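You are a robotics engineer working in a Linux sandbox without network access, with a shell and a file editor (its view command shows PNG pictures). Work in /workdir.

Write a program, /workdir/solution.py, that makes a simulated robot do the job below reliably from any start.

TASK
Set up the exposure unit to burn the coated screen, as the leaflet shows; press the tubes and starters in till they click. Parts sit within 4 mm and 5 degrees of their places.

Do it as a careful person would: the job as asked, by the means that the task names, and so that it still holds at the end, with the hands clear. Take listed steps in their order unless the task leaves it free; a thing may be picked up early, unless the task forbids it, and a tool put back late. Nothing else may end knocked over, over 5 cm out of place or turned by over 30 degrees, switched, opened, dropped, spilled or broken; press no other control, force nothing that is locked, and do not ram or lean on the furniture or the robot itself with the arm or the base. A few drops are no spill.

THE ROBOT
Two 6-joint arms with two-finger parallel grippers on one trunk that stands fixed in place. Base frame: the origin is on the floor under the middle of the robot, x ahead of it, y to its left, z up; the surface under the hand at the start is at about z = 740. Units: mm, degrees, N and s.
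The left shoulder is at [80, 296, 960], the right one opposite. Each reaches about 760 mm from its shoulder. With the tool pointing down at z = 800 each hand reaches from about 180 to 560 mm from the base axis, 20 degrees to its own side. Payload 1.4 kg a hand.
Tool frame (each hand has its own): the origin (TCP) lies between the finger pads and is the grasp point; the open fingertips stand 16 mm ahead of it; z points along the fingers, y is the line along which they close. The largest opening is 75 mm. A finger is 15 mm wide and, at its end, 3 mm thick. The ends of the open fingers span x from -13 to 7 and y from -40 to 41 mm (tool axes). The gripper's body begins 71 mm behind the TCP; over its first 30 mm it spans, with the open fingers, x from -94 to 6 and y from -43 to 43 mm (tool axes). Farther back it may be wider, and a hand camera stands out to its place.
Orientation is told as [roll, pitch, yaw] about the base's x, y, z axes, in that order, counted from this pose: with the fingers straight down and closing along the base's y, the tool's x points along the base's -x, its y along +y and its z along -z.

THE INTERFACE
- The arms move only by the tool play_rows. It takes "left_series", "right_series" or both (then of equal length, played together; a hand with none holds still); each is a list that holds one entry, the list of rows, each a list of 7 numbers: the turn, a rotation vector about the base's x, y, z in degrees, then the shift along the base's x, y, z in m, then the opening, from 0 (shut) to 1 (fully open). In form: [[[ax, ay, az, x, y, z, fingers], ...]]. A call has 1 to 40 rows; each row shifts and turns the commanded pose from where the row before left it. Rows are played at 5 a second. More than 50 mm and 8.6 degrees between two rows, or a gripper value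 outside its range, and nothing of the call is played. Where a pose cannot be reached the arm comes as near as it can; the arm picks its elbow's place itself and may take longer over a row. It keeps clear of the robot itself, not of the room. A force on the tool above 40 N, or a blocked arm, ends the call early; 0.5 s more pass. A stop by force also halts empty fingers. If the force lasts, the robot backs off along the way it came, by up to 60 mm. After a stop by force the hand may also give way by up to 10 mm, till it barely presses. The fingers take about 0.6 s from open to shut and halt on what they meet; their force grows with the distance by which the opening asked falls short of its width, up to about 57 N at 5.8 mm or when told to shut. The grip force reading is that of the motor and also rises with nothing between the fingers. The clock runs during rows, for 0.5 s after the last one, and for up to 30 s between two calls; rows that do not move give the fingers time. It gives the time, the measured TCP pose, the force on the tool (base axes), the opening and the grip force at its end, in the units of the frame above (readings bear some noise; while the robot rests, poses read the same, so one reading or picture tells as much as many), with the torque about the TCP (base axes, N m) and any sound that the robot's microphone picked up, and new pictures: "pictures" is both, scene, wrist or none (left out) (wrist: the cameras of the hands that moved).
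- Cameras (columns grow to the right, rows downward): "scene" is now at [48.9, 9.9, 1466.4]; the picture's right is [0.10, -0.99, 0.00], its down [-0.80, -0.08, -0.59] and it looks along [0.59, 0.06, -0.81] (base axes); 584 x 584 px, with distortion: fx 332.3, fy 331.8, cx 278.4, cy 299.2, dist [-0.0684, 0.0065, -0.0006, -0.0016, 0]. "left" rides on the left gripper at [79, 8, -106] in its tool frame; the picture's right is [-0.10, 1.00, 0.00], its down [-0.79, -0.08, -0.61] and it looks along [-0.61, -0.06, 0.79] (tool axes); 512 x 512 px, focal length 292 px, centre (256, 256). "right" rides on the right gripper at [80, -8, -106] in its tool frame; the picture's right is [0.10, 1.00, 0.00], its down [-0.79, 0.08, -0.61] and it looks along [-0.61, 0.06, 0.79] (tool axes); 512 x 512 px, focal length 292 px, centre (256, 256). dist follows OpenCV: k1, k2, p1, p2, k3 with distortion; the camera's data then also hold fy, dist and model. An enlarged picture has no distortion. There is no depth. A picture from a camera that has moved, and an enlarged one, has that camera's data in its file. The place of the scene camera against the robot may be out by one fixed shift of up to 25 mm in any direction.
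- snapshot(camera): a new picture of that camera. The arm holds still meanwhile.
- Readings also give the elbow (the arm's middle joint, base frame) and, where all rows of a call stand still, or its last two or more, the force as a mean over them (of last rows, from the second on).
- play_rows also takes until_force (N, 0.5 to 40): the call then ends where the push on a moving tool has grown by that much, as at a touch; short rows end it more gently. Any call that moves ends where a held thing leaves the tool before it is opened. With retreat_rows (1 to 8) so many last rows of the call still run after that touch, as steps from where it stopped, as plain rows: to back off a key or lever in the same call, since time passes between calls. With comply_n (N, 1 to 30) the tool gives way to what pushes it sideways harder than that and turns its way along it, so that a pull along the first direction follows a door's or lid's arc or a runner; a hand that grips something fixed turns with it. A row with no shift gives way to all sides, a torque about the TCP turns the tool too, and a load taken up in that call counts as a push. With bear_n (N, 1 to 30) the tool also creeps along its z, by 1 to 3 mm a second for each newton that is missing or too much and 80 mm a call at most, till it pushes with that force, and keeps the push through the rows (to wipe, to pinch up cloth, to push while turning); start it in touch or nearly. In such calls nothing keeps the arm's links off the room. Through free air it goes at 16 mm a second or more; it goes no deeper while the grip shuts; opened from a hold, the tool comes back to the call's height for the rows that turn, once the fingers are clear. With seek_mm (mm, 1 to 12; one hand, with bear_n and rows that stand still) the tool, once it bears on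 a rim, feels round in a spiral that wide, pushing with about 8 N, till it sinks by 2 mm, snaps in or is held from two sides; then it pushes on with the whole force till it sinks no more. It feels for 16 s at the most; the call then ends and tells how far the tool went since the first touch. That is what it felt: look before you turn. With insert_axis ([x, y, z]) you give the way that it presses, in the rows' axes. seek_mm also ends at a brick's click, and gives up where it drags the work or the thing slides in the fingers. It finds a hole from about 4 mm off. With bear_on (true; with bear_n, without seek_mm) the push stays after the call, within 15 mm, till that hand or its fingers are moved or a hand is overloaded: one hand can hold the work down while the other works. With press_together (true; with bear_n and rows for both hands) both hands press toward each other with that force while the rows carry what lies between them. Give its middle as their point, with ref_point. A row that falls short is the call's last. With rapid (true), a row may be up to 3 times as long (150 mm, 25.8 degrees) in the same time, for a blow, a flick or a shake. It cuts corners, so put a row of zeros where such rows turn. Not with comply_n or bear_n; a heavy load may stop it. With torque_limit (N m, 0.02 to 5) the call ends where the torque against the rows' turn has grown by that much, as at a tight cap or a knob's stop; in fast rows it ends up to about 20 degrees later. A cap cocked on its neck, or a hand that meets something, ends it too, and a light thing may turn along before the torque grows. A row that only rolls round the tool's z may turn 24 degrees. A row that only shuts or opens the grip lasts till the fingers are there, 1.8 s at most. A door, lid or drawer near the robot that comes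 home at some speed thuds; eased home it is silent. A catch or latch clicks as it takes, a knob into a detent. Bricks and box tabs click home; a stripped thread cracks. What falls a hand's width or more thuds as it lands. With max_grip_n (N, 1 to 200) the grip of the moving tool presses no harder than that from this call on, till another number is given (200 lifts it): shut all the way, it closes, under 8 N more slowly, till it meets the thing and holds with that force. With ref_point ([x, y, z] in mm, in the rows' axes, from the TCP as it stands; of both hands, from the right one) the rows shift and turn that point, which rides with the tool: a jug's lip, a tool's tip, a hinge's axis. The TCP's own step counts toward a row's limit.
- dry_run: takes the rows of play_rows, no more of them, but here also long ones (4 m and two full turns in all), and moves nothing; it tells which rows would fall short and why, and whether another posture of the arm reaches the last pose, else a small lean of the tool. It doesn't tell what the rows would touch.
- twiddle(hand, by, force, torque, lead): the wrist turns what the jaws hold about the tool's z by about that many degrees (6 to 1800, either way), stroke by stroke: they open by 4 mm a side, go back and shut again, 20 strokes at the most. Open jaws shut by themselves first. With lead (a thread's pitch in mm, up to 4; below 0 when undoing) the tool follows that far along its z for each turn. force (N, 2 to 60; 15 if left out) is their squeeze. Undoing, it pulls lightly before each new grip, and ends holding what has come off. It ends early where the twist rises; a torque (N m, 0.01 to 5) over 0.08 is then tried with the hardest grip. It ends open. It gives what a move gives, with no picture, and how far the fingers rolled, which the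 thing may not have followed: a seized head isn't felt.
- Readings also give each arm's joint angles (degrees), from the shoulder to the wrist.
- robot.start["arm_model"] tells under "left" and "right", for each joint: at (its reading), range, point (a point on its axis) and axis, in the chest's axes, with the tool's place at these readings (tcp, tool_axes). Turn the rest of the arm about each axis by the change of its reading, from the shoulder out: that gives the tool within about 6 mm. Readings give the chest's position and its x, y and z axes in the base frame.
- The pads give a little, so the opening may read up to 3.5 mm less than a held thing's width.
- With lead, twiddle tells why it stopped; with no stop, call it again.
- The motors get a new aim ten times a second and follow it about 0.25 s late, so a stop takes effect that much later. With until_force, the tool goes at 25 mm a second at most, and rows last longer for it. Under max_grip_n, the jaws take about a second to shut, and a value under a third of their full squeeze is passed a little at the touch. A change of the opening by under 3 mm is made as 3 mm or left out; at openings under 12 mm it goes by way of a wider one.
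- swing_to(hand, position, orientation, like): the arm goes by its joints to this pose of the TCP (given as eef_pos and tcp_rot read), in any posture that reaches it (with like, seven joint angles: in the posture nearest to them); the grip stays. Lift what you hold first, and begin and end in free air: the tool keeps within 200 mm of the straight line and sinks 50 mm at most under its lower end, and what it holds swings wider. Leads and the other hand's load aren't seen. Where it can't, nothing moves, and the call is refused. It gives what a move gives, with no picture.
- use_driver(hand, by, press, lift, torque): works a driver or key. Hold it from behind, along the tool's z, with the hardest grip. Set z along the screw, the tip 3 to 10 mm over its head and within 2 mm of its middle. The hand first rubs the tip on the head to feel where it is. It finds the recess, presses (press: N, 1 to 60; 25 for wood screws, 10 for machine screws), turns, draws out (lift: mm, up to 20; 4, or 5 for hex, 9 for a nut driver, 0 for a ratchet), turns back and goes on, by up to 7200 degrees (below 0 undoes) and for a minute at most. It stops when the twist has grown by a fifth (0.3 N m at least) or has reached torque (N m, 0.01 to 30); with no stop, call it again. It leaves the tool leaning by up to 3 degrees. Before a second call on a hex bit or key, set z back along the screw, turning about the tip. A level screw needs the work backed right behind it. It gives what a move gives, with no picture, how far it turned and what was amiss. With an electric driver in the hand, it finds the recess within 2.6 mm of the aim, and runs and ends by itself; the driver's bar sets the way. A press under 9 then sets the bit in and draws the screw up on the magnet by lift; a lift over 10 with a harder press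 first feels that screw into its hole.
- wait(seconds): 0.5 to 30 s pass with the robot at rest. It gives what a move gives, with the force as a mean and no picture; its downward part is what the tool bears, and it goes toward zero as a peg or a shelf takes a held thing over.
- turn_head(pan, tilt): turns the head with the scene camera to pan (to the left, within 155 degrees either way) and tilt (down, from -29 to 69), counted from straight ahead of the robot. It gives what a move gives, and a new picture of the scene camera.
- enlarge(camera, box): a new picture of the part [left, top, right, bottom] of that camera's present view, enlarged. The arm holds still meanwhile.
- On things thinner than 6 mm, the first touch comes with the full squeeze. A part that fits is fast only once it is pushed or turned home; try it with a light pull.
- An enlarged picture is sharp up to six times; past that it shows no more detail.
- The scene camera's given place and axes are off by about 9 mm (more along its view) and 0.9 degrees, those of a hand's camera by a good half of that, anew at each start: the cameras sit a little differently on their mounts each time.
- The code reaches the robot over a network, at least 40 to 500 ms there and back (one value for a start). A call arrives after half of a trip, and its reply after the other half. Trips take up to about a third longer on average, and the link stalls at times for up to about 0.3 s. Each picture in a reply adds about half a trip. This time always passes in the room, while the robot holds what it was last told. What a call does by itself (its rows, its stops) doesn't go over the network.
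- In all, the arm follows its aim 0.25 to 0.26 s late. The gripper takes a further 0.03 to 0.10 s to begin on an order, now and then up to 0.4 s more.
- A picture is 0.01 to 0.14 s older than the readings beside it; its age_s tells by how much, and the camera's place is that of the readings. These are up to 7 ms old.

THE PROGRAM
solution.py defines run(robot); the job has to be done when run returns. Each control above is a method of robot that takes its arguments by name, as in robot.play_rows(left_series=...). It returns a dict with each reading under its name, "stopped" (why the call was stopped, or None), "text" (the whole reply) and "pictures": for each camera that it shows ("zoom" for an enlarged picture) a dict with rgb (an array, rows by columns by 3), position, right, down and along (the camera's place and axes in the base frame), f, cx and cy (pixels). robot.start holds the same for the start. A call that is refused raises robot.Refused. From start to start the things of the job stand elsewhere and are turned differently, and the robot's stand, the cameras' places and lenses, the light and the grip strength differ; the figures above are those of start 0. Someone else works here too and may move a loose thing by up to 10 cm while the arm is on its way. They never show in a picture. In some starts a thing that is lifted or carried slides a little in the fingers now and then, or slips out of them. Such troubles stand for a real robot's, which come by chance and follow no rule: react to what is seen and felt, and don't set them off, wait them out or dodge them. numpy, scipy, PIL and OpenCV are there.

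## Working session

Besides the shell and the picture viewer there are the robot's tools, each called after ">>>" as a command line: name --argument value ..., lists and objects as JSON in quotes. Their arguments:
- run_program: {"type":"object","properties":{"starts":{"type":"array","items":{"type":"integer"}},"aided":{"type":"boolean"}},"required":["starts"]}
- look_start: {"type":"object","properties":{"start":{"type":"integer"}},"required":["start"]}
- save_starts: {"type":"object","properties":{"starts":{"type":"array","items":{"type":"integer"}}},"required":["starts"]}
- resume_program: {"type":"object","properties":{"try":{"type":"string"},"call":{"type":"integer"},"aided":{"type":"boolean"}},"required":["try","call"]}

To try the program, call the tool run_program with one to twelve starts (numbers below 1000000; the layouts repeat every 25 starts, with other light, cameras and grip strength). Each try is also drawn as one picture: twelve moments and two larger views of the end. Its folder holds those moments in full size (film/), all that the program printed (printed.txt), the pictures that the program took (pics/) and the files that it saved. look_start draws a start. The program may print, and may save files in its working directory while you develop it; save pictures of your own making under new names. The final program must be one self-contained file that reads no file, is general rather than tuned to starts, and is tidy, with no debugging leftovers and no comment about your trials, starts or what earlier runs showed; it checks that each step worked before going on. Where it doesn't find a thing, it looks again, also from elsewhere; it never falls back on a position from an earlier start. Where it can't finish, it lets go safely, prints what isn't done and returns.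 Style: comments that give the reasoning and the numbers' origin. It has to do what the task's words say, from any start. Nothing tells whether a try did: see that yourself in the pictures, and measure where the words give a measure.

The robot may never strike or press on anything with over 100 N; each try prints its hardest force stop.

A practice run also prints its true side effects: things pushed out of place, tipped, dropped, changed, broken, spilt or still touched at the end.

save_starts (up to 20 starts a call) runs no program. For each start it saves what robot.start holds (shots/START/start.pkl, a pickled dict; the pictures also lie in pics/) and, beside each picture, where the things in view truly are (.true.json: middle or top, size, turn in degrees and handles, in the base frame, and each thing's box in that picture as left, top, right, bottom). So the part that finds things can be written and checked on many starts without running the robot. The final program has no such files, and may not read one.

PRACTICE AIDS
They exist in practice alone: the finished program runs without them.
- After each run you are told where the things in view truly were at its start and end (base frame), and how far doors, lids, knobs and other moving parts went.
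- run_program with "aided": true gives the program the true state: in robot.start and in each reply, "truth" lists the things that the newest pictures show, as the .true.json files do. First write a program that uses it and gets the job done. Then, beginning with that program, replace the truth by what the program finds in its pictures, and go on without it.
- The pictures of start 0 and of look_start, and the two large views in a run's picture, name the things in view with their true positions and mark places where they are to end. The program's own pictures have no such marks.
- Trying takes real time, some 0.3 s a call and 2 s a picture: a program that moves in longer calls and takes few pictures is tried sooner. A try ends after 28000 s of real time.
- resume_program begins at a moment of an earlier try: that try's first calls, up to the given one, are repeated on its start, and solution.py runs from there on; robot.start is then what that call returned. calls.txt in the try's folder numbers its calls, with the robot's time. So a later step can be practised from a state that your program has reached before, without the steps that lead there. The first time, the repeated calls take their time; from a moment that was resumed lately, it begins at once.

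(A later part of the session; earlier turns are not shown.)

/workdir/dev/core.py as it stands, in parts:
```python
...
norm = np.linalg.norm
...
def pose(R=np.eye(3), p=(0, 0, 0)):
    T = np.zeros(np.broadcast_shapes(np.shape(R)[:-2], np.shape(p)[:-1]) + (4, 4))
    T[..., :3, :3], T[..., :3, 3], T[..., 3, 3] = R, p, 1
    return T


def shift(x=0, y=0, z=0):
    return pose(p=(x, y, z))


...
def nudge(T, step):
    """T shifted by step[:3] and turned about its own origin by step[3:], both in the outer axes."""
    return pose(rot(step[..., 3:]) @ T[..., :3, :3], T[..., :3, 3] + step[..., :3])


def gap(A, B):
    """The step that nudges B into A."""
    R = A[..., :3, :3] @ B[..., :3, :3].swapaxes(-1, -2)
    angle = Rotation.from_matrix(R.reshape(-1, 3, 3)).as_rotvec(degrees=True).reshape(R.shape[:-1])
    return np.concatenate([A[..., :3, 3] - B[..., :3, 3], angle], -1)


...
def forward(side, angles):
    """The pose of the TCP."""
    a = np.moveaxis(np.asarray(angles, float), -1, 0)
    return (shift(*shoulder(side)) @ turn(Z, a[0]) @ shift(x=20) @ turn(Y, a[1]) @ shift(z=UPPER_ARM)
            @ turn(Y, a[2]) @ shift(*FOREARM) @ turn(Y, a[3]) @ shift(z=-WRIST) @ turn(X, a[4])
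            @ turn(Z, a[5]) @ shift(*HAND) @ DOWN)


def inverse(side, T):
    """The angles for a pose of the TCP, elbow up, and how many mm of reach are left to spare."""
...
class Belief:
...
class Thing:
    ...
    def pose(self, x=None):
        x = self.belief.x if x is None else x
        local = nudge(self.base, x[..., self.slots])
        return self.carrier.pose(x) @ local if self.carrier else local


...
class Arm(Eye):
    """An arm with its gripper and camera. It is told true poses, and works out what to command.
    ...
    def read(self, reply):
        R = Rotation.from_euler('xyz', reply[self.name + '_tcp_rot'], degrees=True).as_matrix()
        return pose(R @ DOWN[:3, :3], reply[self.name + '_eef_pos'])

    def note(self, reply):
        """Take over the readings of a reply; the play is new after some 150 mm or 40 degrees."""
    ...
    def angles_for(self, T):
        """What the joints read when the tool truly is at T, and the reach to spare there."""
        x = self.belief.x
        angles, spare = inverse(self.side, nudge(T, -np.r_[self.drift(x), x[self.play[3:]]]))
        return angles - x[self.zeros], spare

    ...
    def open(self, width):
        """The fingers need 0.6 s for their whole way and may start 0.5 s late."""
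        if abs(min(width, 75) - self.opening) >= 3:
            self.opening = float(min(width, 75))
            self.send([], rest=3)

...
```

```bash
cd /workdir && show(){ awk -v a="c$2 " -v b="c$3 " 'index($0,a){p=1} p{print} index($0,b){if(p)exit}' runs/$1/log.txt | sed 's/  */ /g' | cut -c1-230; }; show 017_start3 211 228; echo; show 017_start7 268 292
```

```text
 l c211 t390 at [612.8 60.4 813.8] lag [-0.9 1.7 -0.3 0.3 0.1 0.2] F [-8. 4. -0.] w 19.9
 miss [-2.2 -0.4 -0.4 0.2 0.3 0.1]
 look45 left case True sc [0.66, 0.66] n 993 innov [0.7 0.2 0. 0.1 0.1 0.1] moved [ 0.1 0. -0. 0. 0. 0. ]
 look45 left starter True sc [0.95] n 81 innov [-0.2 -1.2 0.2 0. -0. 0. ] moved [ 0.1 -0.6 -0. -0. 0. 0. ]
 l c213 t392 at [611.6 59. 810.5] lag [-1.5 3.4 -1.5 0.4 0.1 0.3] F [-9. 6. 0.] w 19.9
 miss [-0.7 1.7 -1.2 0.1 -0. 0.1]
 displacement 1.9 (1, 1, 0)
 l c214 t393 at [608.4 61. 802.6] lag [ 1.1 3.1 1.7 -0.1 -0.2 0.2] F [-8. 5. 1.] w 19.9
 miss [ 2.5 -0.5 3. -0.5 -0.4 -0.2]
 displacement 2.8 (1, 1, 0)
 l c215 t394 at [612. 61.8 805.1] lag [-0.1 1.9 -0.6 -0.1 -0.1 -0.1] F [-4. 1. 1.] w 19.9
 miss [-1.2 -1.1 -2.2 0. 0.2 -0.3]
 displacement 1.7 (1, 1, 0)
 l c216 t395 at [612.3 61.2 802.1] lag [-1.5 1.3 -2.4 0.1 0.2 -0.3] F [ 3. -2. 1.] w 19.9
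 miss [-1.5 -0.6 -1.7 0.1 0.3 -0.2]
 l c217 t396 at [611.3 61.2 798. ] lag [-0.5 1.3 -4.3 -0. 0.2 -0.3] F [-0. -0. 1.] w 19.9
 miss [-0.5 -0.6 -3.6 0. 0.3 -0.2]
 l c218 t397 at [612.1 61.7 792.5] lag [-1.3 0.7 -4.8 -0. 0.2 -0.3] F [ 0. -0. 3.] w 19.9
 miss [-1.3 -1.1 -4.1 0. 0.3 -0.2]
>> press . c218 01:11:04
 l c219 t398 at [611. 61.4 790.1] lag [-28.1 11.8 -38.8 2.6 6.9 -0.6] F [-5. 3. 4.] w 19.9
 push 6 miss [-0.2 -0.9 1.2 0. -0.3 0.1]
 l c220 t400 at [610.4 60.7 789.3] lag [-42.6 18.4 -56.1 3.8 10.4 -1. ] F [ 4. -4. 9.] w 19.9
 push 9 miss [ 0.3 -0.2 2. -0.1 -0.3 0.1]
 l c221 t401 at [609.1 61.1 787.3] lag [-56.9 24.2 -71.1 5.1 13.9 -1. ] F [ 4. -3. 14.] w 19.9
 push 12 miss [ 1.6 -0.7 4. -0.1 -0.4 0.3]
 l c222 t403 at [611.4 60.8 792.8] lag [-80.9 33.3 -97.6 6.4 19.5 -1.7] F [-2. 1. 1.] w 19.9 stopped in row 3 (left hand): the arm was blocked; the commanded pose is now the measured one
!! press Trouble('the left arm was stopped: stopped in row 3 (left hand): the arm was blocked; the commanded pose is now the measured one') 
!! lower Trouble('the left arm was stopped: stopped in row 3 (left hand): the arm was blocked; the commanded pose is now the measured one') 
!! carry Trouble('the left arm was stopped: stopped in row 3 (left hand): the arm was blocked; the commanded pose is now the measured one') 
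!! advance Trouble('the left arm was stopped: stopped in row 3 (left hand): the arm was blocked; the commanded pose is now the measured one') 
>> empty_hand c222 01:11:12
 l c223 t404 at [611.3 60.8 792.6] lag [0.1 0. 0.2 0. 0. 0. ] F [-3. 1. 0.] w 19.9
 l c224 t405 at [611.3 61.2 794.1] lag [-0.1 1.5 7.9 0.1 -0.3 -0. ] F [ 3. -2. -1.] w 19.9
 miss [-0. -0.4 8.5 0.2 -0.3 0. ]
 l c225 t412 at [329.8 -16.4 804.5] lag [ 5.8 -2.8 6.5 -1.5 0.1 -0.1] F [-0. 0. 0.] w 19.9
 l c226 t412 at [335.4 -22.7 789.4] lag [ 5.3 -1.3 8.2 -1.4 0.2 0.2] F [-1. -1. 2.] w 19.9
 miss [-0.5 1.6 1.8 0.2 0.1 0.3]
 l c227 t413 at [336.5 -22.6 787.3] lag [ 3.8 0.2 6.1 -1.2 0.4 0.4] F [-0. 0. 1.] w 19.9
 miss [-1.5 1.5 -2.1 0.2 0.2 0.2]
 l c228 t414 at [335.5 -21.6 781.1] lag [ 3.3 0.6 4. -1.3 0.3 0.3] F [ 0. -0. 2.] w 19.9

 r c268 t432 at [ 644.1 -116.6 787.3] lag [ -3.7 -0.8 -11.2 -0.2 1.2 -0. ] F [-0. -1. 4.] w 19.6
 miss [ -5. -0.8 -10.8 -0.3 1.4 -0.3]
 r c269 t433 at [ 643.8 -116.9 786.3] lag [-23.1 -7.3 -37.8 -1.8 6.6 -0.8] F [-2. 1. 7.] w 19.6
 push 4 miss [-4.7 -0.5 -6.8 0.1 1.3 -0.3]
 r c270 t434 at [ 636.5 -118.4 802. ] lag [ 3.6 1. 8.2 0.4 -0.8 0.1] F [-1. 1. -2.] w 19.6
 miss [ 2.3 1.2 8.9 0.3 -0.6 -0.3]
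 look56 right case True sc [0.83] n 762 innov [ 0.4 1. 0.3 -0.2 -0. -0.1] moved [ 0. 0.1 0. -0. -0. 0. ]
 look56 right starter True sc [0.88] n 57 innov [ 0.1 0.2 -0.1 0.1 0. 0. ] moved [ 0. 0.1 -0. 0. -0. -0. ]
 r c272 t436 at [ 639.4 -116.4 805.3] lag [ 3.3 1. 5. 0.1 -0.9 0. ] F [ 7. 1. -2.] w 19.6
 miss [-0.4 0. -3.1 -0.2 -0.1 -0. ]
 look57 right case True sc [0.75, 0.75] n 820 innov [-0.3 0.9 0.1 0.1 -0.2 0.3] moved [-0. 0. 0. -0. -0. 0.]
 look57 right starter True sc [0.75, 0.77] n 79 innov [ 0.4 -0.8 0.4 0.8 -0.4 -0. ] moved [ 0.1 -0. 0. -0. 0. 0. ]
 r c274 t438 at [ 642.5 -115.2 806.4] lag [-0.5 0.5 -3.2 -0.2 -0.1 0.1] F [-3. -1. 3.] w 19.6
 miss [-3.9 -0.5 -8.3 -0.4 0.8 0.1]
 displacement 4.4 (1, 1, 0)
 r c275 t439 at [ 638.9 -115.2 794.3] lag [-0.8 0. -2.8 -0.3 0.2 0.2] F [ 1. -0. 1.] w 19.6
 miss [-0.3 -0.6 0.2 -0.1 0.3 0.1]
 displacement 0.7 (1, 1, 0)
 r c276 t440 at [ 637.4 -115.9 787.3] lag [ 0.4 0.2 -1. -0.1 -0.1 0. ] F [-4. -1. 1.] w 19.6
 miss [ 1.1 0.1 1.8 0.2 -0.3 -0.2]
 r c277 t440 at [ 638. -116.9 784.5] lag [-0.2 1.1 -4.3 -0.1 0.1 0.1] F [ 1. -1. 0.] w 19.6
 miss [ 0.6 1.1 -1.5 0.2 -0. -0.1]
 r c278 t441 at [ 638.3 -116.2 780.7] lag [-0.5 0.4 -6.5 -0.2 0.2 -0. ] F [-5. -1. 2.] w 19.6
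 miss [ 0.2 0.4 -3.7 0.1 0. -0.2]
>> press . c278 01:12:23
 r c279 t443 at [ 637.5 -116.3 778.8] lag [-30. -9.9 -46.8 -2.9 8.1 -1.1] F [2. 0. 6.] w 19.6
 push 6 miss [ 1. 0.5 1.2 0.4 -0.3 -0.1]
 r c280 t444 at [ 637.4 -118.3 777.4] lag [-46.7 -13.5 -66.2 -4.2 12.2 -1.3] F [-6. -0. 9.] w 19.6
 push 9 miss [ 1.1 2.5 2.6 0.6 -0.2 0.2]
 r c281 t445 at [ 635.7 -117.3 775.6] lag [-62.9 -20.2 -83.9 -5.6 15.9 -1.9] F [-6. -1. 14.] w 19.6
 push 12 miss [ 2.8 1.5 4.4 0.8 -0.6 0.1]
 r c282 t447 at [ 638.1 -116.4 780.3] lag [ -90.6 -29.1 -112.6 -8.8 21.7 -2.4] F [1. 0. 0.] w 19.6 heard: snap stopped in row 3 (right hand): the arm was blocked; the commanded pose is now the measured one
!! press Trouble('the right arm was stopped: stopped in row 3 (right hand): the arm was blocked; the commanded pose is now the measured one') 
!! lower Trouble('the right arm was stopped: stopped in row 3 (right hand): the arm was blocked; the commanded pose is now the measured one') 
!! carry Trouble('the right arm was stopped: stopped in row 3 (right hand): the arm was blocked; the commanded pose is now the measured one') 
!! advance Trouble('the right arm was stopped: stopped in row 3 (right hand): the arm was blocked; the commanded pose is now the measured one') 
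>> empty_hand c282 01:12:30
 r c283 t448 at [ 638.1 -116.6 779.9] lag [ 0. 0.2 0.4 0.1 -0. 0.1] F [-0. 1. 1.] w 19.6
 r c284 t449 at [ 638.1 -116.6 780.6] lag [-0.8 0. 6.5 0.1 0.2 0.4] F [ 4. 2. -3.] w 19.6
 miss [-0. 0. 9.3 0.3 0. 0.2]
 r c285 t455 at [ 379.6 -129.7 806.9] lag [ -0.9 -1.2 -18.2 -0.3 2.5 0.7] F [-5. -4. 10.] w 20.0 heard: pop
 r c286 t456 at [ 383.4 -129.7 809.7] lag [ -5.2 -2.6 -58. 1.3 2.6 0.2] F [-6. -3. 24.] w 20.0
 miss [ -4.4 -1.7 -39.6 1.6 0.1 -0.5]
 r c287 t458 at [ 382. -132.9 820.5] lag [ -8. -0.8 -114.6 5.7 1.2 -1.2] F [ 0. -0. 2.] w 20.0 stopped in row 3 (right hand): the arm was blocked (hand on something outside); the commanded pose is now the measured one
!! empty_hand Trouble('the right arm was stopped: stopped in row 3 (right hand): the arm was blocked (hand on something outside); the commanded pose is now the measured one') 
>> empty_hand c287 01:12:45
 r c288 t459 at [ 385.5 -129.8 816.3] lag [-3.5 -3.1 4.2 -1.1 1.1 0. ] F [-0. -2. 2.] w 20.0
 r c289 t461 at [ 386.8 -128.9 811.7] lag [ -6.5 -3.5 -43.4 0.4 2.1 -0.4] F [-1. 1. 19.] w 19.8
 miss [-1.3 -0.9 14.5 -0.9 -0.5 -0.6]
 r c290 t462 at [ 385.1 -129.4 808.1] lag [-12.5 -5.3 -69.5 2.1 1.7 -1.9] F [-2. 0. 28.] w 19.8
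 r c291 t463 at [ 383.5 -133.7 818.1] lag [ -16.9 -2.7 -117.7 5.3 1. -4.2] F [1. 0. 1.] w 19.8 stopped in row 2 (right hand): the force on the tool passed its limit at 42 N (the readings are from after the stop); the commanded pos
!! empty_hand Trouble('the right arm was stopped: stopped in row 2 (right hand): the force on the tool passed its limit at 42 N (the readings are from after the stop); the commanded pose is now the measured one') 
>> empty_hand c291 01:12:51
 r c292 t464 at [ 386.5 -128.8 812.4] lag [-3. -4.9 5.7 -1.8 1.1 0.3] F [ 0. -2. 2.] w 19.8
```

View /workdir/runs/017_start7/film.png

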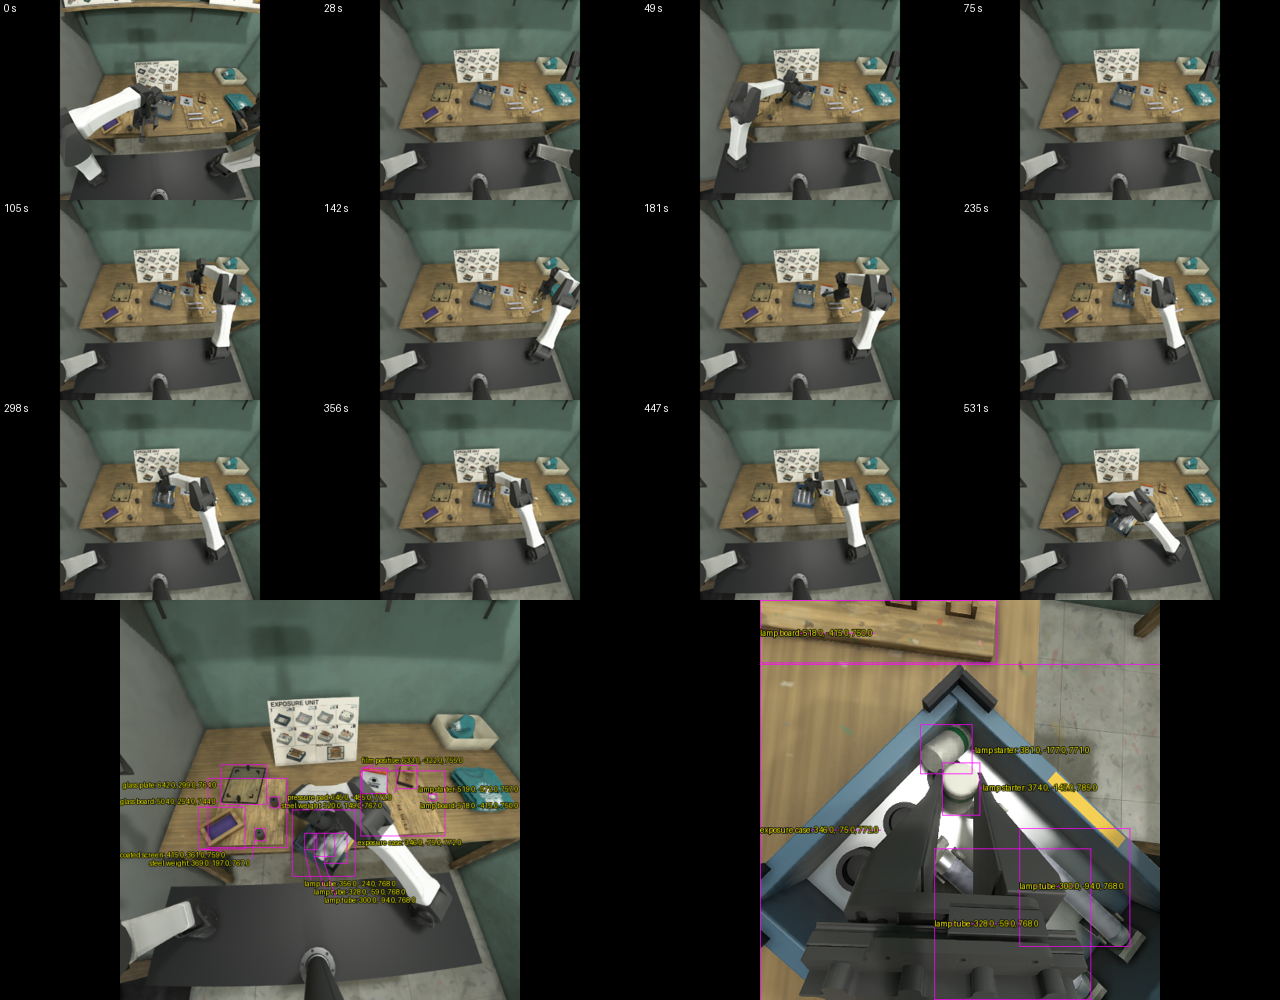

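```bash
cd /workdir && head -c 1500 runs/017_start7/calls.txt; echo; sed -n 279,284p runs/017_start7/calls.txt | cut -c1-400; cat > tools/pushes.py <<'E'
import sys,re,numpy as np
R=[]
for f in sys.argv[1:]:
    L=open(f+'/log.txt').read().splitlines();inp=False;lean=None
    for i,l in enumerate(L):
        if l.startswith('>> carry'): lean=l[l.index('('):l.index(')')+1]
        if l.startswith('>> press'): inp=True
        if l.startswith(('<< press','!! press')): inp=False
        if inp and ' lag ' in l:
            lag=np.array(re.findall(r'-?\d+\.\d*',l[l.index('lag'):l.index(' F ')]),float)
            F=l[l.index(' F ')+3:l.index(' w ')]
            R.append((np.linalg.norm(lag[:3]),np.linalg.norm(lag[3:]),'STOP'*('stopped' in l),'SNAP'*('snap' in l),f[-10:],l.split()[1],lean,F,L[i+1].split()[1]))
R.sort()
for r in R[-60:]: print('%.0f %.1f'%r[:2],*r[2:])
E
python tools/pushes.py runs/016* runs/017*
```

```text
1 0.2 s enlarge
2 0.6 s enlarge
3 6.0 s play_rows
4 9.1 s play_rows
5 10.4 s turn_head
6 10.8 s enlarge
7 11.0 s enlarge
8 11.3 s enlarge
9 11.6 s enlarge
10 11.9 s enlarge
11 12.2 s enlarge
12 12.4 s enlarge
13 12.7 s enlarge
14 22.4 s enlarge
15 28.2 s enlarge
16 30.4 s enlarge
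17 31.9 s enlarge
18 33.6 s enlarge
19 35.7 s enlarge
20 36.0 s enlarge
21 36.4 s enlarge
22 38.1 s enlarge
23 38.4 s enlarge
24 38.7 s enlarge
25 39.0 s enlarge
26 42.1 s enlarge
27 43.4 s enlarge
28 43.8 s enlarge
29 49.0 s play_rows
30 49.2 s enlarge
31 50.9 s play_rows
32 51.1 s enlarge
33 56.4 s play_rows
34 60.5 s play_rows
35 60.7 s enlarge
36 68.6 s play_rows
37 68.8 s enlarge
38 74.5 s play_rows
39 78.0 s play_rows
40 78.2 s enlarge
41 84.1 s play_rows
42 84.3 s enlarge
43 90.4 s play_rows
44 90.6 s enlarge
45 94.0 s play_rows
46 94.2 s enlarge
47 99.2 s play_rows
48 104.8 s play_rows
49 105.0 s enlarge
50 108.5 s play_rows
51 108.7 s enlarge
52 114.8 s play_rows
53 115.0 s enlarge
54 118.5 s play_rows
55 118.7 s enlarge
56 120.8 s play_rows
57 121.0 s enlarge
58 124.8 s play_rows
59 125.0 s enlarge
60 127.8 s play_rows
61 128.0 s enlarge
62 132.4 s play_rows
63 132.6 s enlarge
64 141.8 s play_rows
65 145.8 s play_rows
66 146.0 s enlarge
67 147.5 s play_rows
68 147.7 s enlarge
69 148.9 s play_rows
70 149.8 s play_rows
71 150.7 s play_rows
72 152.8 s play_rows
73 154.1 s play_rows
74 155.9 s play_rows
75 157.4 s play_rows
76 158.3 s play_rows
77 159.2 s play_rows
78 160.1 s play_rows
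79 161.9
279 442.9 s play_rows
280 444.0 s play_rows
281 445.2 s play_rows
282 447.0 s play_rows
283 448.3 s play_rows
284 449.2 s play_rows
73 10.8   017_start4 c119 (right 1.6 last=True lean 10) [ 2.  4. 15.] 16
73 10.5  SNAP 017_start7 c113 (right 1.4 last=True lean 20) [-6. -3. 16.] 16
73 11.1   017_start3 c220 (left 5.1 last=True lean 40) [ 4. -4.  9.] 9
76 12.1   016_start0 c131 (right 3.2 last=True lean 25) [-4. -3. 10.] 12
77 11.0  SNAP 017_start7 c145 (right 1.9 last=True lean 18) [ 0.  0. 16.] 16
77 13.4   017_start3 c390 (left 5.6 last=True lean 40) [ 5. -3. 10.] 12
79 11.6   016_start5 c105 (right 1.8 last=True lean 18) [-1. -1. 15.] 16
79 11.8   017_start3 c109 (right 5.2 last=True lean 25) [-7. -2. 12.] 12
79 11.8  SNAP 017_start1 c147 (right 1.9 last=True lean 15) [-6. -4. 15.] 16
80 11.7  SNAP 016_start0 c409 (right 1.0 last=True lean 10) [ 2.  2. 20.] 20
81 12.8   017_start3 c431 (left 6.2 last=True lean 35) [-5.  2. 13.] 12
82 12.3   017_start1 c198 (right 1.5 last=True lean 20) [ 3.  2. 15.] 16
82 13.0   017_start7 c280 (right 6.5 last=True lean 55) [-6. -0.  9.] 9
82 12.8   017_start3 c348 (left 5.9 last=True lean 35) [-5.  2. 12.] 12
83 12.4   017_start4 c150 (right 1.9 last=True lean 15) [-3. -2. 15.] 16
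84 13.0  SNAP 016_start0 c101 (right 3.4 last=True lean 25) [ 6.  5. 10.] 12
87 13.6   017_start3 c305 (left 5.4 last=True lean 40) [ 2. -1. 12.] 12
87 13.0   016_start5 c136 (right 2.1 last=True lean 18) [ 4.  0. 18.] 20
88 13.3   017_start1 c386 (right 2.8 last=True lean 35) [-1.  1. 12.] 12
89 13.5  SNAP 017_start4 c120 (right 1.6 last=True lean 10) [ 2.  3. 20.] 20
90 18.0   017_start4 c260 (right 5.9 last=True lean 55) [-1.  1. 15.] 16
90 14.2  SNAP 016_start0 c165 (right 6.1 last=True lean 20) [ 5.  3. 13.] 16
91 13.9   017_start3 c566 (right 6.2 last=True lean 55) [-1. -0. 11.] 9
91 14.2   017_start3 c263 (left 5.9 last=True lean 40) [-0. -0. 13.] 12
91 14.7   017_start2 c169 (right 1.0 last=True lean 15) [-1. -1. 15.] 16
91 14.0   017_start3 c716 (right 6.6 last=True lean 55) [-0. -1. 10.] 9
92 14.1   017_start3 c845 (right 8.9 last=True lean 55) [-4. -3.  9.] 9
93 15.0 STOP  017_start3 c617 (right 6.0 last=True lean 55) [-0. -0.  2.] press
94 14.8 STOP  017_start3 c756 (right 9.9 last=True lean 55) [-0.  0.  0.] press
94 14.8   017_start3 c221 (left 5.1 last=True lean 40) [ 4. -3. 14.] 12
96 14.8 STOP  017_start3 c794 (right 6.5 last=True lean 55) [ 1. -0.  0.] press
98 14.5  SNAP 016_start5 c106 (right 1.8 last=True lean 18) [ 4.  2. 19.] 20
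98 15.2 STOP  017_start3 c678 (right 5.8 last=True lean 55) [ 0. -0.  1.] press
99 15.6 STOP  017_start3 c528 (right 5.7 last=True lean 55) [0. 0. 0.] press
100 15.3   017_start1 c199 (right 1.5 last=True lean 20) [ 3.  2. 19.] 20
101 16.0   016_start0 c132 (right 3.2 last=True lean 25) [ 4.  4. 14.] 16
103 15.8   017_start4 c151 (right 1.9 last=True lean 15) [ 0.  2. 19.] 20
105 16.1  SNAP 017_start3 c110 (right 5.2 last=True lean 25) [-5. -0. 15.] 16
105 15.9  SNAP 016_start5 c137 (right 2.1 last=True lean 18) [ 2.  1. 23.] 25
107 17.0   017_start7 c281 (right 6.5 last=True lean 55) [-6. -1. 14.] 12
109 21.9   017_start4 c261 (right 5.9 last=True lean 55) [-2.  1. 18.] 20
110 17.5   017_start3 c432 (left 6.2 last=True lean 35) [ 4. -2. 15.] 16
111 17.2   017_start3 c349 (left 5.9 last=True lean 35) [ 1. -1. 16.] 16
113 18.4  SNAP 017_start2 c170 (right 1.0 last=True lean 15) [ 2.  1. 19.] 20
114 17.7   017_start1 c387 (right 2.8 last=True lean 35) [ 2.  2. 16.] 16
115 19.9 STOP  017_start3 c391 (left 5.6 last=True lean 40) [-1. -0.  0.] press
120 18.6  SNAP 017_start1 c200 (right 1.5 last=True lean 20) [ 4.  1. 24.] 25
124 19.9 STOP  017_start3 c306 (left 5.4 last=True lean 40) [-1.  1.  1.] press
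125 20.0  SNAP 016_start0 c133 (right 3.2 last=True lean 25) [-3. -0. 17.] 20
125 19.4  SNAP 017_start4 c152 (right 1.9 last=True lean 15) [ 1.  5. 23.] 25
126 19.5 STOP  017_start3 c567 (right 6.2 last=True lean 55) [-1. -1.  2.] press
127 19.8 STOP  017_start3 c717 (right 6.6 last=True lean 55) [-3. -2.  4.] press
128 20.2 STOP  017_start3 c846 (right 8.9 last=True lean 55) [-1. -2.  2.] press
130 20.9 STOP  017_start3 c264 (left 5.9 last=True lean 40) [-4.  3. -0.] press
131 20.6 STOP  017_start3 c222 (left 5.1 last=True lean 40) [-2.  1.  1.] press
136 27.6  SNAP 017_start4 c262 (right 5.9 last=True lean 55) [-1.  1. 21.] 25
146 23.4 STOP  017_start3 c433 (left 6.2 last=True lean 35) [-4.  2.  2.] press
147 23.4 STOP  017_start3 c350 (left 5.9 last=True lean 35) [-3.  1.  1.] press
147 23.5 STOP SNAP 017_start7 c282 (right 6.5 last=True lean 55) [1. 0. 0.] press
148 23.1 STOP  017_start1 c388 (right 2.8 last=True lean 35) [1. 1. 1.] press
```

```bash
cd /workdir; cat dev/dbg.py | head -40; ls runs/017_start3 | head -30
```

```text
from core import *
import pickle,time,json
from PIL import Image
np.set_printoptions(precision=2,suppress=True,linewidth=170)
def draw(view,items,zoom=1,text='',gamma=.75):
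    """items: (model, M, others)"""
    im=cv2.resize((255*(view.rgb/255.)**gamma).astype(np.uint8),None,fx=zoom,fy=zoom,interpolation=cv2.INTER_CUBIC)
    for model,M,others in items:
        if not len(model.edges): continue
        P,n,pairs,w=view.samples(model,M,others,5)
        if not len(P): continue
        u=view.pixel(apply(M,P));s,pl=view.peaks(u,n,pairs,3);like=(s*np.exp(-.5*(pl/1.2)**2)).max(1)
        for q,l in zip(u,like): cv2.circle(im,tuple(int(x*16) for x in((q+.5)*zoom-.5)),16,(0,255,0) if l>.4 else (255,0,0),-1,shift=4)
    cv2.putText(im,text,(5,20),0,.6,(255,255,0),2)
    return im
def sheet(ims,cols,f='/workdir/v/a.png',size=None):
    if size: ims=[cv2.resize(i,(size,size),interpolation=cv2.INTER_AREA) for i in ims]
    h=max(i.shape[0] for i in ims);n=max(i.shape[1] for i in ims);M=np.zeros((h*((len(ims)+cols-1)//cols),n*cols,3),np.uint8)
    for k,i in enumerate(ims): M[k//cols*h:k//cols*h+i.shape[0],k%cols*n:k%cols*n+i.shape[1]]=i
    Image.fromarray(M).save(f)
def readpose(r,h): return pose(Rotation.from_euler('xyz',r[h+'_tcp_rot'],degrees=True).as_matrix()@DOWN[:3,:3],r[h+'_eef_pos'])
STARTS=[0,1,2,3,4,5,7,8,11,12,13,14]
calls.txt
ck_114.pkl
ck_142.pkl
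ck_171.pkl
ck_2.pkl
ck_473.pkl
ck_84.pkl
film
film.png
log.txt
ov
pics
printed.txt
solution.py
```

```bash
cd /workdir && cat > solution.py <<'E'
import sys
sys.path.insert(0,'/workdir/dev')
from dbg import *
def run(robot):
    arm=Arm(robot,Belief(),'left');arm.opening=0.
    arm.command=nudge(arm.reading,np.array([-1.3,.7,-4.8,0,.2,-.3]));arm.lag=np.array([-.1,1.9,-.6,-.1,-.1,-.1])
    T=shift(z=-1)@arm.pose();print('angles',arm.angles)
    def cmd(force):
        angles=arm.angles_for(T)[0]
        levers=gap(forward(arm.side,angles+.01*np.eye(6)),forward(arm.side,angles))[:,2]/np.radians(10)
        return nudge(forward(arm.side,angles-np.degrees(levers*force/arm.STIFFNESS)),arm.lag)
    def play(force,n,rest=0,**k):
        c=cmd(force);s=gap(c,arm.command);arm.command=c
        r=robot.play_rows(left_series=[[np.r_[s[3:]/n,s[:3]/n/1000,0].tolist()]*n+[[0.]*7]*rest],**k);arm.note(r)
        print(force,n,rest,'t',r['t'],'at',arm.reading[:3,3].round(1),'lag %.0f'%norm(gap(c,arm.reading)[:3]),(inverse(1,c)[0]-arm.angles).round(1),'F',arm.force,'snaps',arm.snaps,(r['stopped'] or '')[:70])
        if r['stopped']: arm.command=arm.reading
        return r['stopped']
    for f in (4,8,12,15,18,21,24,27,30,33):
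        if play(f,1): break
    else:
        play(33,1,4)
    play(0,8)
    for f in (4,8,10):
        if play(f,1): break
    for f in (10,12,14,16,18):
        if play(f,1) or play(f,1,5): break
    play(0,8)
    for f in range(4,34,1):
        if play(f,1): break
    play(0,8)
E
```

```text
(no output)
```

>>> resume_program --try "017_start3" --call 218

```text
start 3: the program crashed; ended at 397 s after 0 calls; force stops 0; side effects: uv starter is still touched; picture: runs/018_start3/film.png
truly, at the start (base frame, mm): exposure case middle [573.0, -12.0, 772.0], turned 97.0 degrees; glass plate middle [677.0, 404.0, 764.0], turned -161.0 degrees; film positive middle [627.0, -237.0, 755.0], turned 27.0 degrees; coated screen middle [411.0, 399.0, 759.0], turned 108.0 degrees; pressure pad middle [714.0, -438.0, 770.0], turned -96.0 degrees; steel weight middle [400.0, 259.0, 767.0], turned -124.0 degrees; steel weight middle [550.0, 223.0, 767.0], turned 141.0 degrees; lamp tube middle [485.0, -434.0, 757.0], turned -93.0 degrees; lamp starter middle [520.0, -380.0, 759.0], turned 110.0 degrees; lamp tube middle [405.0, -180.0, 756.0], turned 89.0 degrees; lamp starter middle [392.0, -381.0, 759.0], turned -88.0 degrees; lamp tube middle [475.0, -270.0, 761.0], turned -89.0 degrees; lamp starter middle [445.0, -511.0, 750.0], turned -158.0 degrees; lamp board middle [521.0, -334.0, 750.0], turned -89.0 degrees; glass board middle [533.0, 344.0, 744.0], turned -91.0 degrees; folded teal t-shirt middle [555.0, -729.0, 792.0], turned -90.0 degrees
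truly, at the end (base frame, mm): exposure case middle [571.0, -8.0, 772.0], turned 88.0 degrees; glass plate middle [677.0, 404.0, 764.0], turned -161.0 degrees; film positive middle [627.0, -237.0, 755.0], turned 27.0 degrees; coated screen middle [411.0, 399.0, 759.0], turned 108.0 degrees; pressure pad middle [714.0, -438.0, 770.0], turned -96.0 degrees; steel weight middle [400.0, 259.0, 767.0], turned -124.0 degrees; steel weight middle [550.0, 223.0, 767.0], turned 141.0 degrees; lamp tube middle [525.0, -30.0, 768.0], turned 88.0 degrees; lamp tube middle [615.0, -33.0, 768.0], turned 88.0 degrees; lamp starter middle [392.0, -381.0, 759.0], turned -88.0 degrees; lamp tube middle [570.0, -32.0, 768.0], turned -92.0 degrees; lamp starter middle [445.0, -511.0, 751.0], turned -158.0 degrees; glass board middle [533.0, 344.0, 744.0], turned -91.0 degrees; exposure leaflet middle [846.0, -119.0, 873.0], turned -88.0 degrees; lamp board middle [521.0, -334.0, 750.0], turned -89.0 degrees
Traceback (most recent call last):
  File "solution.py", line 5, in run
    arm=Arm(robot,Belief(),'left');arm.opening=0.
  File "/workdir/dev/core.py", line 894, in __init__
    super().__init__(robot, belief, name)
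    ~~~~~~~~~~~~~~~~^^^^^^^^^^^^^^^^^^^^^
  File "/workdir/dev/core.py", line 840, in __init__
    self.lens = robot.start['pictures'][name]
                ~~~~~~~~~~~~~~~~~~~~~~~^^^^^^
KeyError: 'left'
```

```bash
cd /workdir && sed -i "s|    arm=Arm(robot,Belief(),'left');|    robot.start['pictures']=robot.snapshot(camera='left')['pictures'];arm=Arm(robot,Belief(),'left');|" solution.py
```

```text
(no output)
```

>>> resume_program --try "017_start3" --call 218

```text
start 3: the program ran to its end; ended at 437 s after 32 calls; force stops 0; side effects: uv starter is still touched; picture: runs/019_start3/film.png
truly, at the start (base frame, mm): exposure case middle [573.0, -12.0, 772.0], turned 97.0 degrees; glass plate middle [677.0, 404.0, 764.0], turned -161.0 degrees; film positive middle [627.0, -237.0, 755.0], turned 27.0 degrees; coated screen middle [411.0, 399.0, 759.0], turned 108.0 degrees; pressure pad middle [714.0, -438.0, 770.0], turned -96.0 degrees; steel weight middle [400.0, 259.0, 767.0], turned -124.0 degrees; steel weight middle [550.0, 223.0, 767.0], turned 141.0 degrees; lamp tube middle [485.0, -434.0, 757.0], turned -93.0 degrees; lamp starter middle [520.0, -380.0, 759.0], turned 110.0 degrees; lamp tube middle [405.0, -180.0, 756.0], turned 89.0 degrees; lamp starter middle [392.0, -381.0, 759.0], turned -88.0 degrees; lamp tube middle [475.0, -270.0, 761.0], turned -89.0 degrees; lamp starter middle [445.0, -511.0, 750.0], turned -158.0 degrees; lamp board middle [521.0, -334.0, 750.0], turned -89.0 degrees; glass board middle [533.0, 344.0, 744.0], turned -91.0 degrees; folded teal t-shirt middle [555.0, -729.0, 792.0], turned -90.0 degrees
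truly, at the end (base frame, mm): exposure case middle [571.0, -8.0, 772.0], turned 88.0 degrees; glass plate middle [677.0, 404.0, 764.0], turned -161.0 degrees; film positive middle [627.0, -237.0, 755.0], turned 27.0 degrees; coated screen middle [411.0, 399.0, 759.0], turned 108.0 degrees; pressure pad middle [714.0, -438.0, 770.0], turned -96.0 degrees; steel weight middle [550.0, 223.0, 767.0], turned 141.0 degrees; lamp tube middle [525.0, -30.0, 768.0], turned 88.0 degrees; lamp starter middle [618.0, 68.0, 771.0], turned 52.0 degrees; lamp tube middle [615.0, -33.0, 768.0], turned 88.0 degrees; lamp starter middle [392.0, -381.0, 759.0], turned -88.0 degrees; lamp tube middle [570.0, -32.0, 768.0], turned -92.0 degrees; lamp starter middle [445.0, -511.0, 751.0], turned -158.0 degrees; glass board middle [533.0, 344.0, 744.0], turned -91.0 degrees; exposure leaflet middle [846.0, -119.0, 873.0], turned -88.0 degrees; lamp board middle [521.0, -334.0, 750.0], turned -89.0 degrees
   3.3  3.7  4.8 -1.   0.2] F [-6.8  2.5 12. ] snaps 0 
10 1 0 t 409.4 at [610.3  61.4 787.5] lag 79 [ 0.   3.3  3.8  4.7 -1.   0.2] F [-1.2  0.7 11.7] snaps 0 
10 1 5 t 411.4 at [610.3  61.4 787.5] lag 79 [ 0.   3.3  3.8  4.7 -1.   0.2] F [-3.2  0.4 11.5] snaps 0 
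12 1 0 t 412.4 at [609.3  61.7 786.2] lag 93 [-0.   4.1  4.3  5.8 -1.2  0.3] F [-6.2  2.3 12.4] snaps 0 
12 1 5 t 414.3 at [609.4  61.5 786.5] lag 94 [ 0.   4.1  4.3  5.8 -1.4  0.2] F [-1.5  0.1 14.3] snaps 0 
14 1 0 t 415.3 at [609.   61.2 785.4] lag 108 [ 0.   4.6  5.2  6.5 -1.6  0.1] F [ 4.6 -2.1 15.7] snaps 0 
14 1 5 t 417.3 at [609.1  61.7 785.1] lag 108 [ 0.   4.6  5.3  6.5 -1.7  0.1] F [ 0.5 -0.8 15.5] snaps 0 
16 1 0 t 418.8 at [611.9  61.3 792.9] lag 131 [ 0.2  6.2  5.5  8.2 -3.   0.1] F [-3.1  1.1  1.3] snaps 0 stopped in row 1 (left hand): the arm was blocked; the commanded pose 
0 8 0 t 421.2 at [612.2  61.8 792.5] lag 2 [ 0.  -0.4  1.3 -1.1  0.5  0.4] F [ 2.4 -2.   3.9] snaps 0 
4 1 0 t 422.2 at [611.1  61.6 790.3] lag 33 [-0.   1.3  1.7  1.7  0.1  0.2] F [-2.8  1.9  6. ] snaps 0 
5 1 0 t 423.2 at [610.2  59.4 789.7] lag 41 [ 0.2  1.5  2.5  1.9 -0.3  0.1] F [-7.   4.3  7.6] snaps 0 
6 1 0 t 424.4 at [611.   61.6 790.3] lag 49 [-0.   2.2  2.1  3.  -0.4  0. ] F [ 5.3 -3.7  6.3] snaps 0 
7 1 0 t 425.4 at [610.8  61.3 789.6] lag 57 [ 0.   2.5  2.5  3.5 -0.5 -0.1] F [ 2.2 -1.2  8.5] snaps 0 
8 1 0 t 426.3 at [610.6  61.3 788.8] lag 64 [ 0.   2.8  2.9  4.  -0.7 -0.1] F [-1.2  0.5  8.9] snaps 0 
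9 1 0 t 427.3 at [610.4  61.5 788. ] lag 71 [ 0.   3.1  3.2  4.4 -0.8  0. ] F [0.2 0.1 9.9] snaps 0 
10 1 0 t 428.3 at [610.   61.3 787.5] lag 79 [ 0.1  3.5  3.3  5.2 -1.1  0.2] F [-2.   0.6 11.2] snaps 0 
11 1 0 t 429.3 at [609.5  61.4 787.3] lag 86 [ 0.1  4.   3.3  5.9 -1.2  0.1] F [-1.4  1.2 11.5] snaps 0 
12 1 0 t 430.3 at [609.   61.8 786.4] lag 93 [ 0.   4.3  3.8  6.1 -1.3  0.1] F [-2.7  1.  13.1] snaps 0 
13 1 0 t 431.3 at [608.7  61.5 785.7] lag 100 [ 0.   4.6  4.2  6.5 -1.5  0.1] F [-3.1  0.7 14. ] snaps 0 
14 1 0 t 432.2 at [608.7  61.8 784.8] lag 108 [ 0.1  4.8  4.7  7.  -1.9  0.1] F [-5.6  1.9 14.6] snaps 0 
15 1 0 t 433.2 at [608.6  61.5 784.6] lag 115 [ 0.1  5.1  5.   7.6 -2.1  0. ] F [ 1.3 -2.6 16.7] snaps 0 
16 1 0 t 434.7 at [611.7  61.3 792.8] lag 131 [ 0.3  6.4  5.   8.7 -3.3  0.1] F [-2.3  1.7 -0.1] snaps 0 stopped in row 1 (left hand): the arm was blocked; the commanded pose 
0 8 0 t 437.1 at [612.1  61.7 792.6] lag 3 [ 0.1 -0.3  1.  -0.9  0.3  0.1] F [ 1.9 -1.8  2.2] snaps 0
```

```bash
cd /workdir && head -12 runs/019_start3/printed.txt | cut -c1-220
```

```text
angles [-27.4   62.23 -31.11 -65.8   23.25  35.26]
4 1 0 t 398.3 at [611.4  61.7 791. ] lag 33 [ 0.2  1.1  2.3  1.2 -0.7 -0.1] F [-1.9 -0.3  4.5] snaps 0 
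8 1 0 t 399.2 at [611.2  61.5 790.3] lag 66 [ 0.1  2.5  3.8  3.1 -1.3 -0.1] F [ 6.3 -4.9  6.9] snaps 0 
12 1 0 t 400.3 at [610.   61.4 788. ] lag 95 [ 0.1  4.1  4.4  5.7 -1.8 -0.1] F [ 4.2 -3.7 12.8] snaps 0 
15 1 0 t 401.2 at [608.6  61.7 786.2] lag 116 [ 0.2  5.5  4.6  7.8 -2.4 -0.1] F [ 3.7 -3.3 13. ] snaps 0 
18 1 0 t 402.7 at [611.5  61.2 792.9] lag 146 [ 0.3  7.3  5.2 10.2 -3.8 -0.2] F [-1.6  0.6  0.8] snaps 0 stopped in row 1 (left hand): the arm was blocked; the commanded pose 
0 8 0 t 405.2 at [611.7  61.4 792.3] lag 3 [ 0.1 -0.2  0.7 -0.6  0.4  0.1] F [-7.4  2.8  2.5] snaps 0 
4 1 0 t 406.2 at [611.7  62.  790.9] lag 33 [-0.   1.3  1.8  1.7 -0.2  0.2] F [ 6.6 -4.5  6.8] snaps 0 
8 1 0 t 407.3 at [610.7  61.6 788.7] lag 64 [-0.   2.7  3.   3.8 -0.7  0.1] F [ 3.2 -2.9  9. ] snaps 0 
10 1 0 t 408.5 at [610.2  61.5 787.2] lag 79 [ 0.   3.3  3.7  4.8 -1.   0.2] F [-6.8  2.5 12. ] snaps 0 
10 1 0 t 409.4 at [610.3  61.4 787.5] lag 79 [ 0.   3.3  3.8  4.7 -1.   0.2] F [-1.2  0.7 11.7] snaps 0 
10 1 5 t 411.4 at [610.3  61.4 787.5] lag 79 [ 0.   3.3  3.8  4.7 -1.   0.2] F [-3.2  0.4 11.5] snaps 0 
```

```bash
cd /workdir && cat > tools/show.sh <<'E'
#!/bin/bash
# show.sh run c0 c1
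awk -v a=" c$2 " -v b=" c$3 " 'index($0,a){p=1} p{print} index($0,b){if(p)exit}' runs/$1/log.txt | sed 's/  */ /g; s/; the commanded pose is now.*//' | cut -c1-${4:-200}
E
chmod +x tools/show.sh; tools/show.sh 017_start3 463 471; echo; tools/show.sh 017_start3 163 169; echo;  tools/show.sh 017_start1 193 202; echo; tools/show.sh 017_start1 242 248
```

```text
 r c163 t308 at [519.2 -61.4 794.8] lag [ 0.3 1.5 1. 0.1 -0.2 -0.2] F [5. 2. 1.] w 14.4
 miss [ 2.6 0.6 2.5 0. -0.2 -0.1]
 r c164 t309 at [520.2 -60.6 792.8] lag [-0.7 0.7 -2. 0. -0. -0.2] F [-9. -4. 0.] w 14.4
 miss [ 1.6 -0.2 -0.6 -0.1 -0. -0.1]
 r c165 t310 at [520.5 -60.2 787.8] lag [-0.9 0.3 -2.1 0. -0.1 -0.2] F [-0. -1. 1.] w 14.4
 miss [ 1.3 -0.6 -0.7 -0.1 -0.1 -0.1]
 r c166 t310 at [521.9 -60.1 784.2] lag [-2.3 0.1 -3.6 0. 0.1 -0.2] F [ 0. -0. 1.] w 14.4
 miss [-0. -0.8 -2.2 -0.1 0.1 -0.1]
 r c167 t312 at [521.8 -60. 779.4] lag [-2.1 0. -3.9 0. -0. -0.1] F [1. 1. 0.] w 14.4 heard: snap
 miss [ 0.1 -0.9 -2.5 -0.1 -0. -0. ]
>> press . c167 01:09:38
<< press True
 r c168 t313 at [521.4 -59.1 779.2] lag [-1.8 -0. -2.2 -0. -0. -0.2] F [ 0. -1. 0.] w 14.4
 miss [ 0.4 -0.9 -0.8 -0.1 0. -0.1]
>> let_go . c168 01:09:39
 r c169 t314 at [520.8 -59.7 777.8] lag [-1.2 0.6 -0.8 -0. -0. -0.2] F [ 2. 1. -0.] w 26.4

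 r c193 t314 at [533.8 -74.2 792.2] lag [ 0.1 0. -6.3 -0.2 0.2 0.4] F [-0. -0. 2.] w 19.9
 miss [-0.3 -1.2 -4.2 0.2 0.4 -0.1]
 r c194 t315 at [533.1 -73.9 785.9] lag [ 0.9 -0.2 -6. -0.1 -0. 0.4] F [ 0. -0. 3.] w 19.9
 miss [ 0.4 -1.5 -3.9 0.3 0.1 -0.1]
>> press . c194 01:10:02
 r c195 t316 at [533.1 -74.7 784.8] lag [-17. -7.4 -26.9 -1.9 4.3 0.5] F [3. 1. 7.] w 19.9
 push 6 miss [ 0.4 -0.7 0.2 0.4 0.1 -0.1]
 r c196 t317 at [533.2 -75.9 783.7] lag [-26.5 -10.4 -37.7 -2.8 6.2 0.6] F [-8. -4. 9.] w 19.9
 push 9 miss [ 0.4 0.5 1.2 0.4 -0.1 -0.1]
 r c197 t318 at [531.7 -73.9 782.8] lag [-34.6 -16.8 -48.2 -3.6 8.5 0.3] F [-6. -3. 12.] w 19.9
 push 12 miss [ 1.9 -1.5 2.1 0.6 0.1 -0.4]
 r c198 t319 at [531.9 -74.3 782.3] lag [-48. -22.3 -62.2 -4.9 11.3 0.4] F [ 3. 2. 15.] w 19.9
 push 16 miss [ 1.7 -1.1 2.6 0.5 -0. -0.3]
 r c199 t320 at [531.6 -76.2 781.1] lag [-61.4 -26.6 -74.6 -5.9 14.1 0.5] F [ 3. 2. 19.] w 19.9
 push 20 miss [ 2. 0.8 3.8 0.7 -0.2 -0.2]
 r c200 t322 at [528.4 -76.5 777.6] lag [-75.8 -34.3 -87. -7.3 17.1 0.6] F [ 4. 1. 24.] w 19.9 heard: snap
 push 25 miss [ 5.3 1.1 7.2 0.9 -0.8 -0.2]
<< press True
 r c201 t325 at [532.7 -73.7 785.1] lag [ -3.9 -1.5 -10.6 -0.8 1.6 0.5] F [-1. -1. 1.] w 19.9
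 miss [-4.4 -2.8 -8.3 -0.4 1.8 -0.1]
>> let_go . c201 01:10:16
 r c202 t326 at [532.6 -74.7 784. ] lag [-3.8 -0.5 -9.5 -0.8 1.5 0.6] F [ 2. -0. -0.] w 30.9

 r c242 t389 at [547.8 -31.1 807.1] lag [ 2.6 1. -2.8 -0.4 -0.2 0.4] F [-3. -1. 0.] w 19.9
 miss [-0.3 -0.1 -0. -0. -0.1 0.2]
 displacement 0.3 (1, 1, 0)
 r c243 t390 at [549. -29.6 799.5] lag [ 1.3 -0.4 -4.2 -0.5 -0.3 0.5] F [-1. -0. 1.] w 19.9
 miss [-1.4 -1.5 -1.4 -0.1 -0.1 0.1]
 r c244 t391 at [547.8 -30.3 796.8] lag [ 2.5 0.3 -7.6 -0.2 -0.2 0.5] F [-2. -2. 2.] w 19.9
 miss [-0.2 -0.8 -4.8 0.2 -0.1 0.1]
 r c245 t392 at [548.4 -31.4 796.4] lag [ 2. 1.5 -13.2 -0.1 -0.3 0.6] F [-8. -5. 5.] w 19.9
 miss [ -0.8 0.3 -10.4 0.3 -0.1 0.2]
 r c246 t393 at [547.4 -31. 789.1] lag [-11.2 -5.5 -23.4 -1.5 3.2 0.5] F [2. 3. 7.] w 19.9 heard: snap
 push 4 miss [ 0.3 -0. -0.2 0.4 -0.3 -0.2]
>> press . c246 01:11:29
<< press True
 r c247 t394 at [547.4 -30.2 789.8] lag [ 2.6 0.3 -4.5 -0.3 -0.3 0.5] F [-6. -5. 1.] w 19.9
 miss [-0. -0.8 -1.7 0.1 -0.1 0. ]
>> let_go . c247 01:11:31
 r c248 t395 at [548. -30.3 789.2] lag [ 2. 0.4 -3.9 -0.3 -0.2 0.7] F [-2. -2. 1.] w 30.9
```

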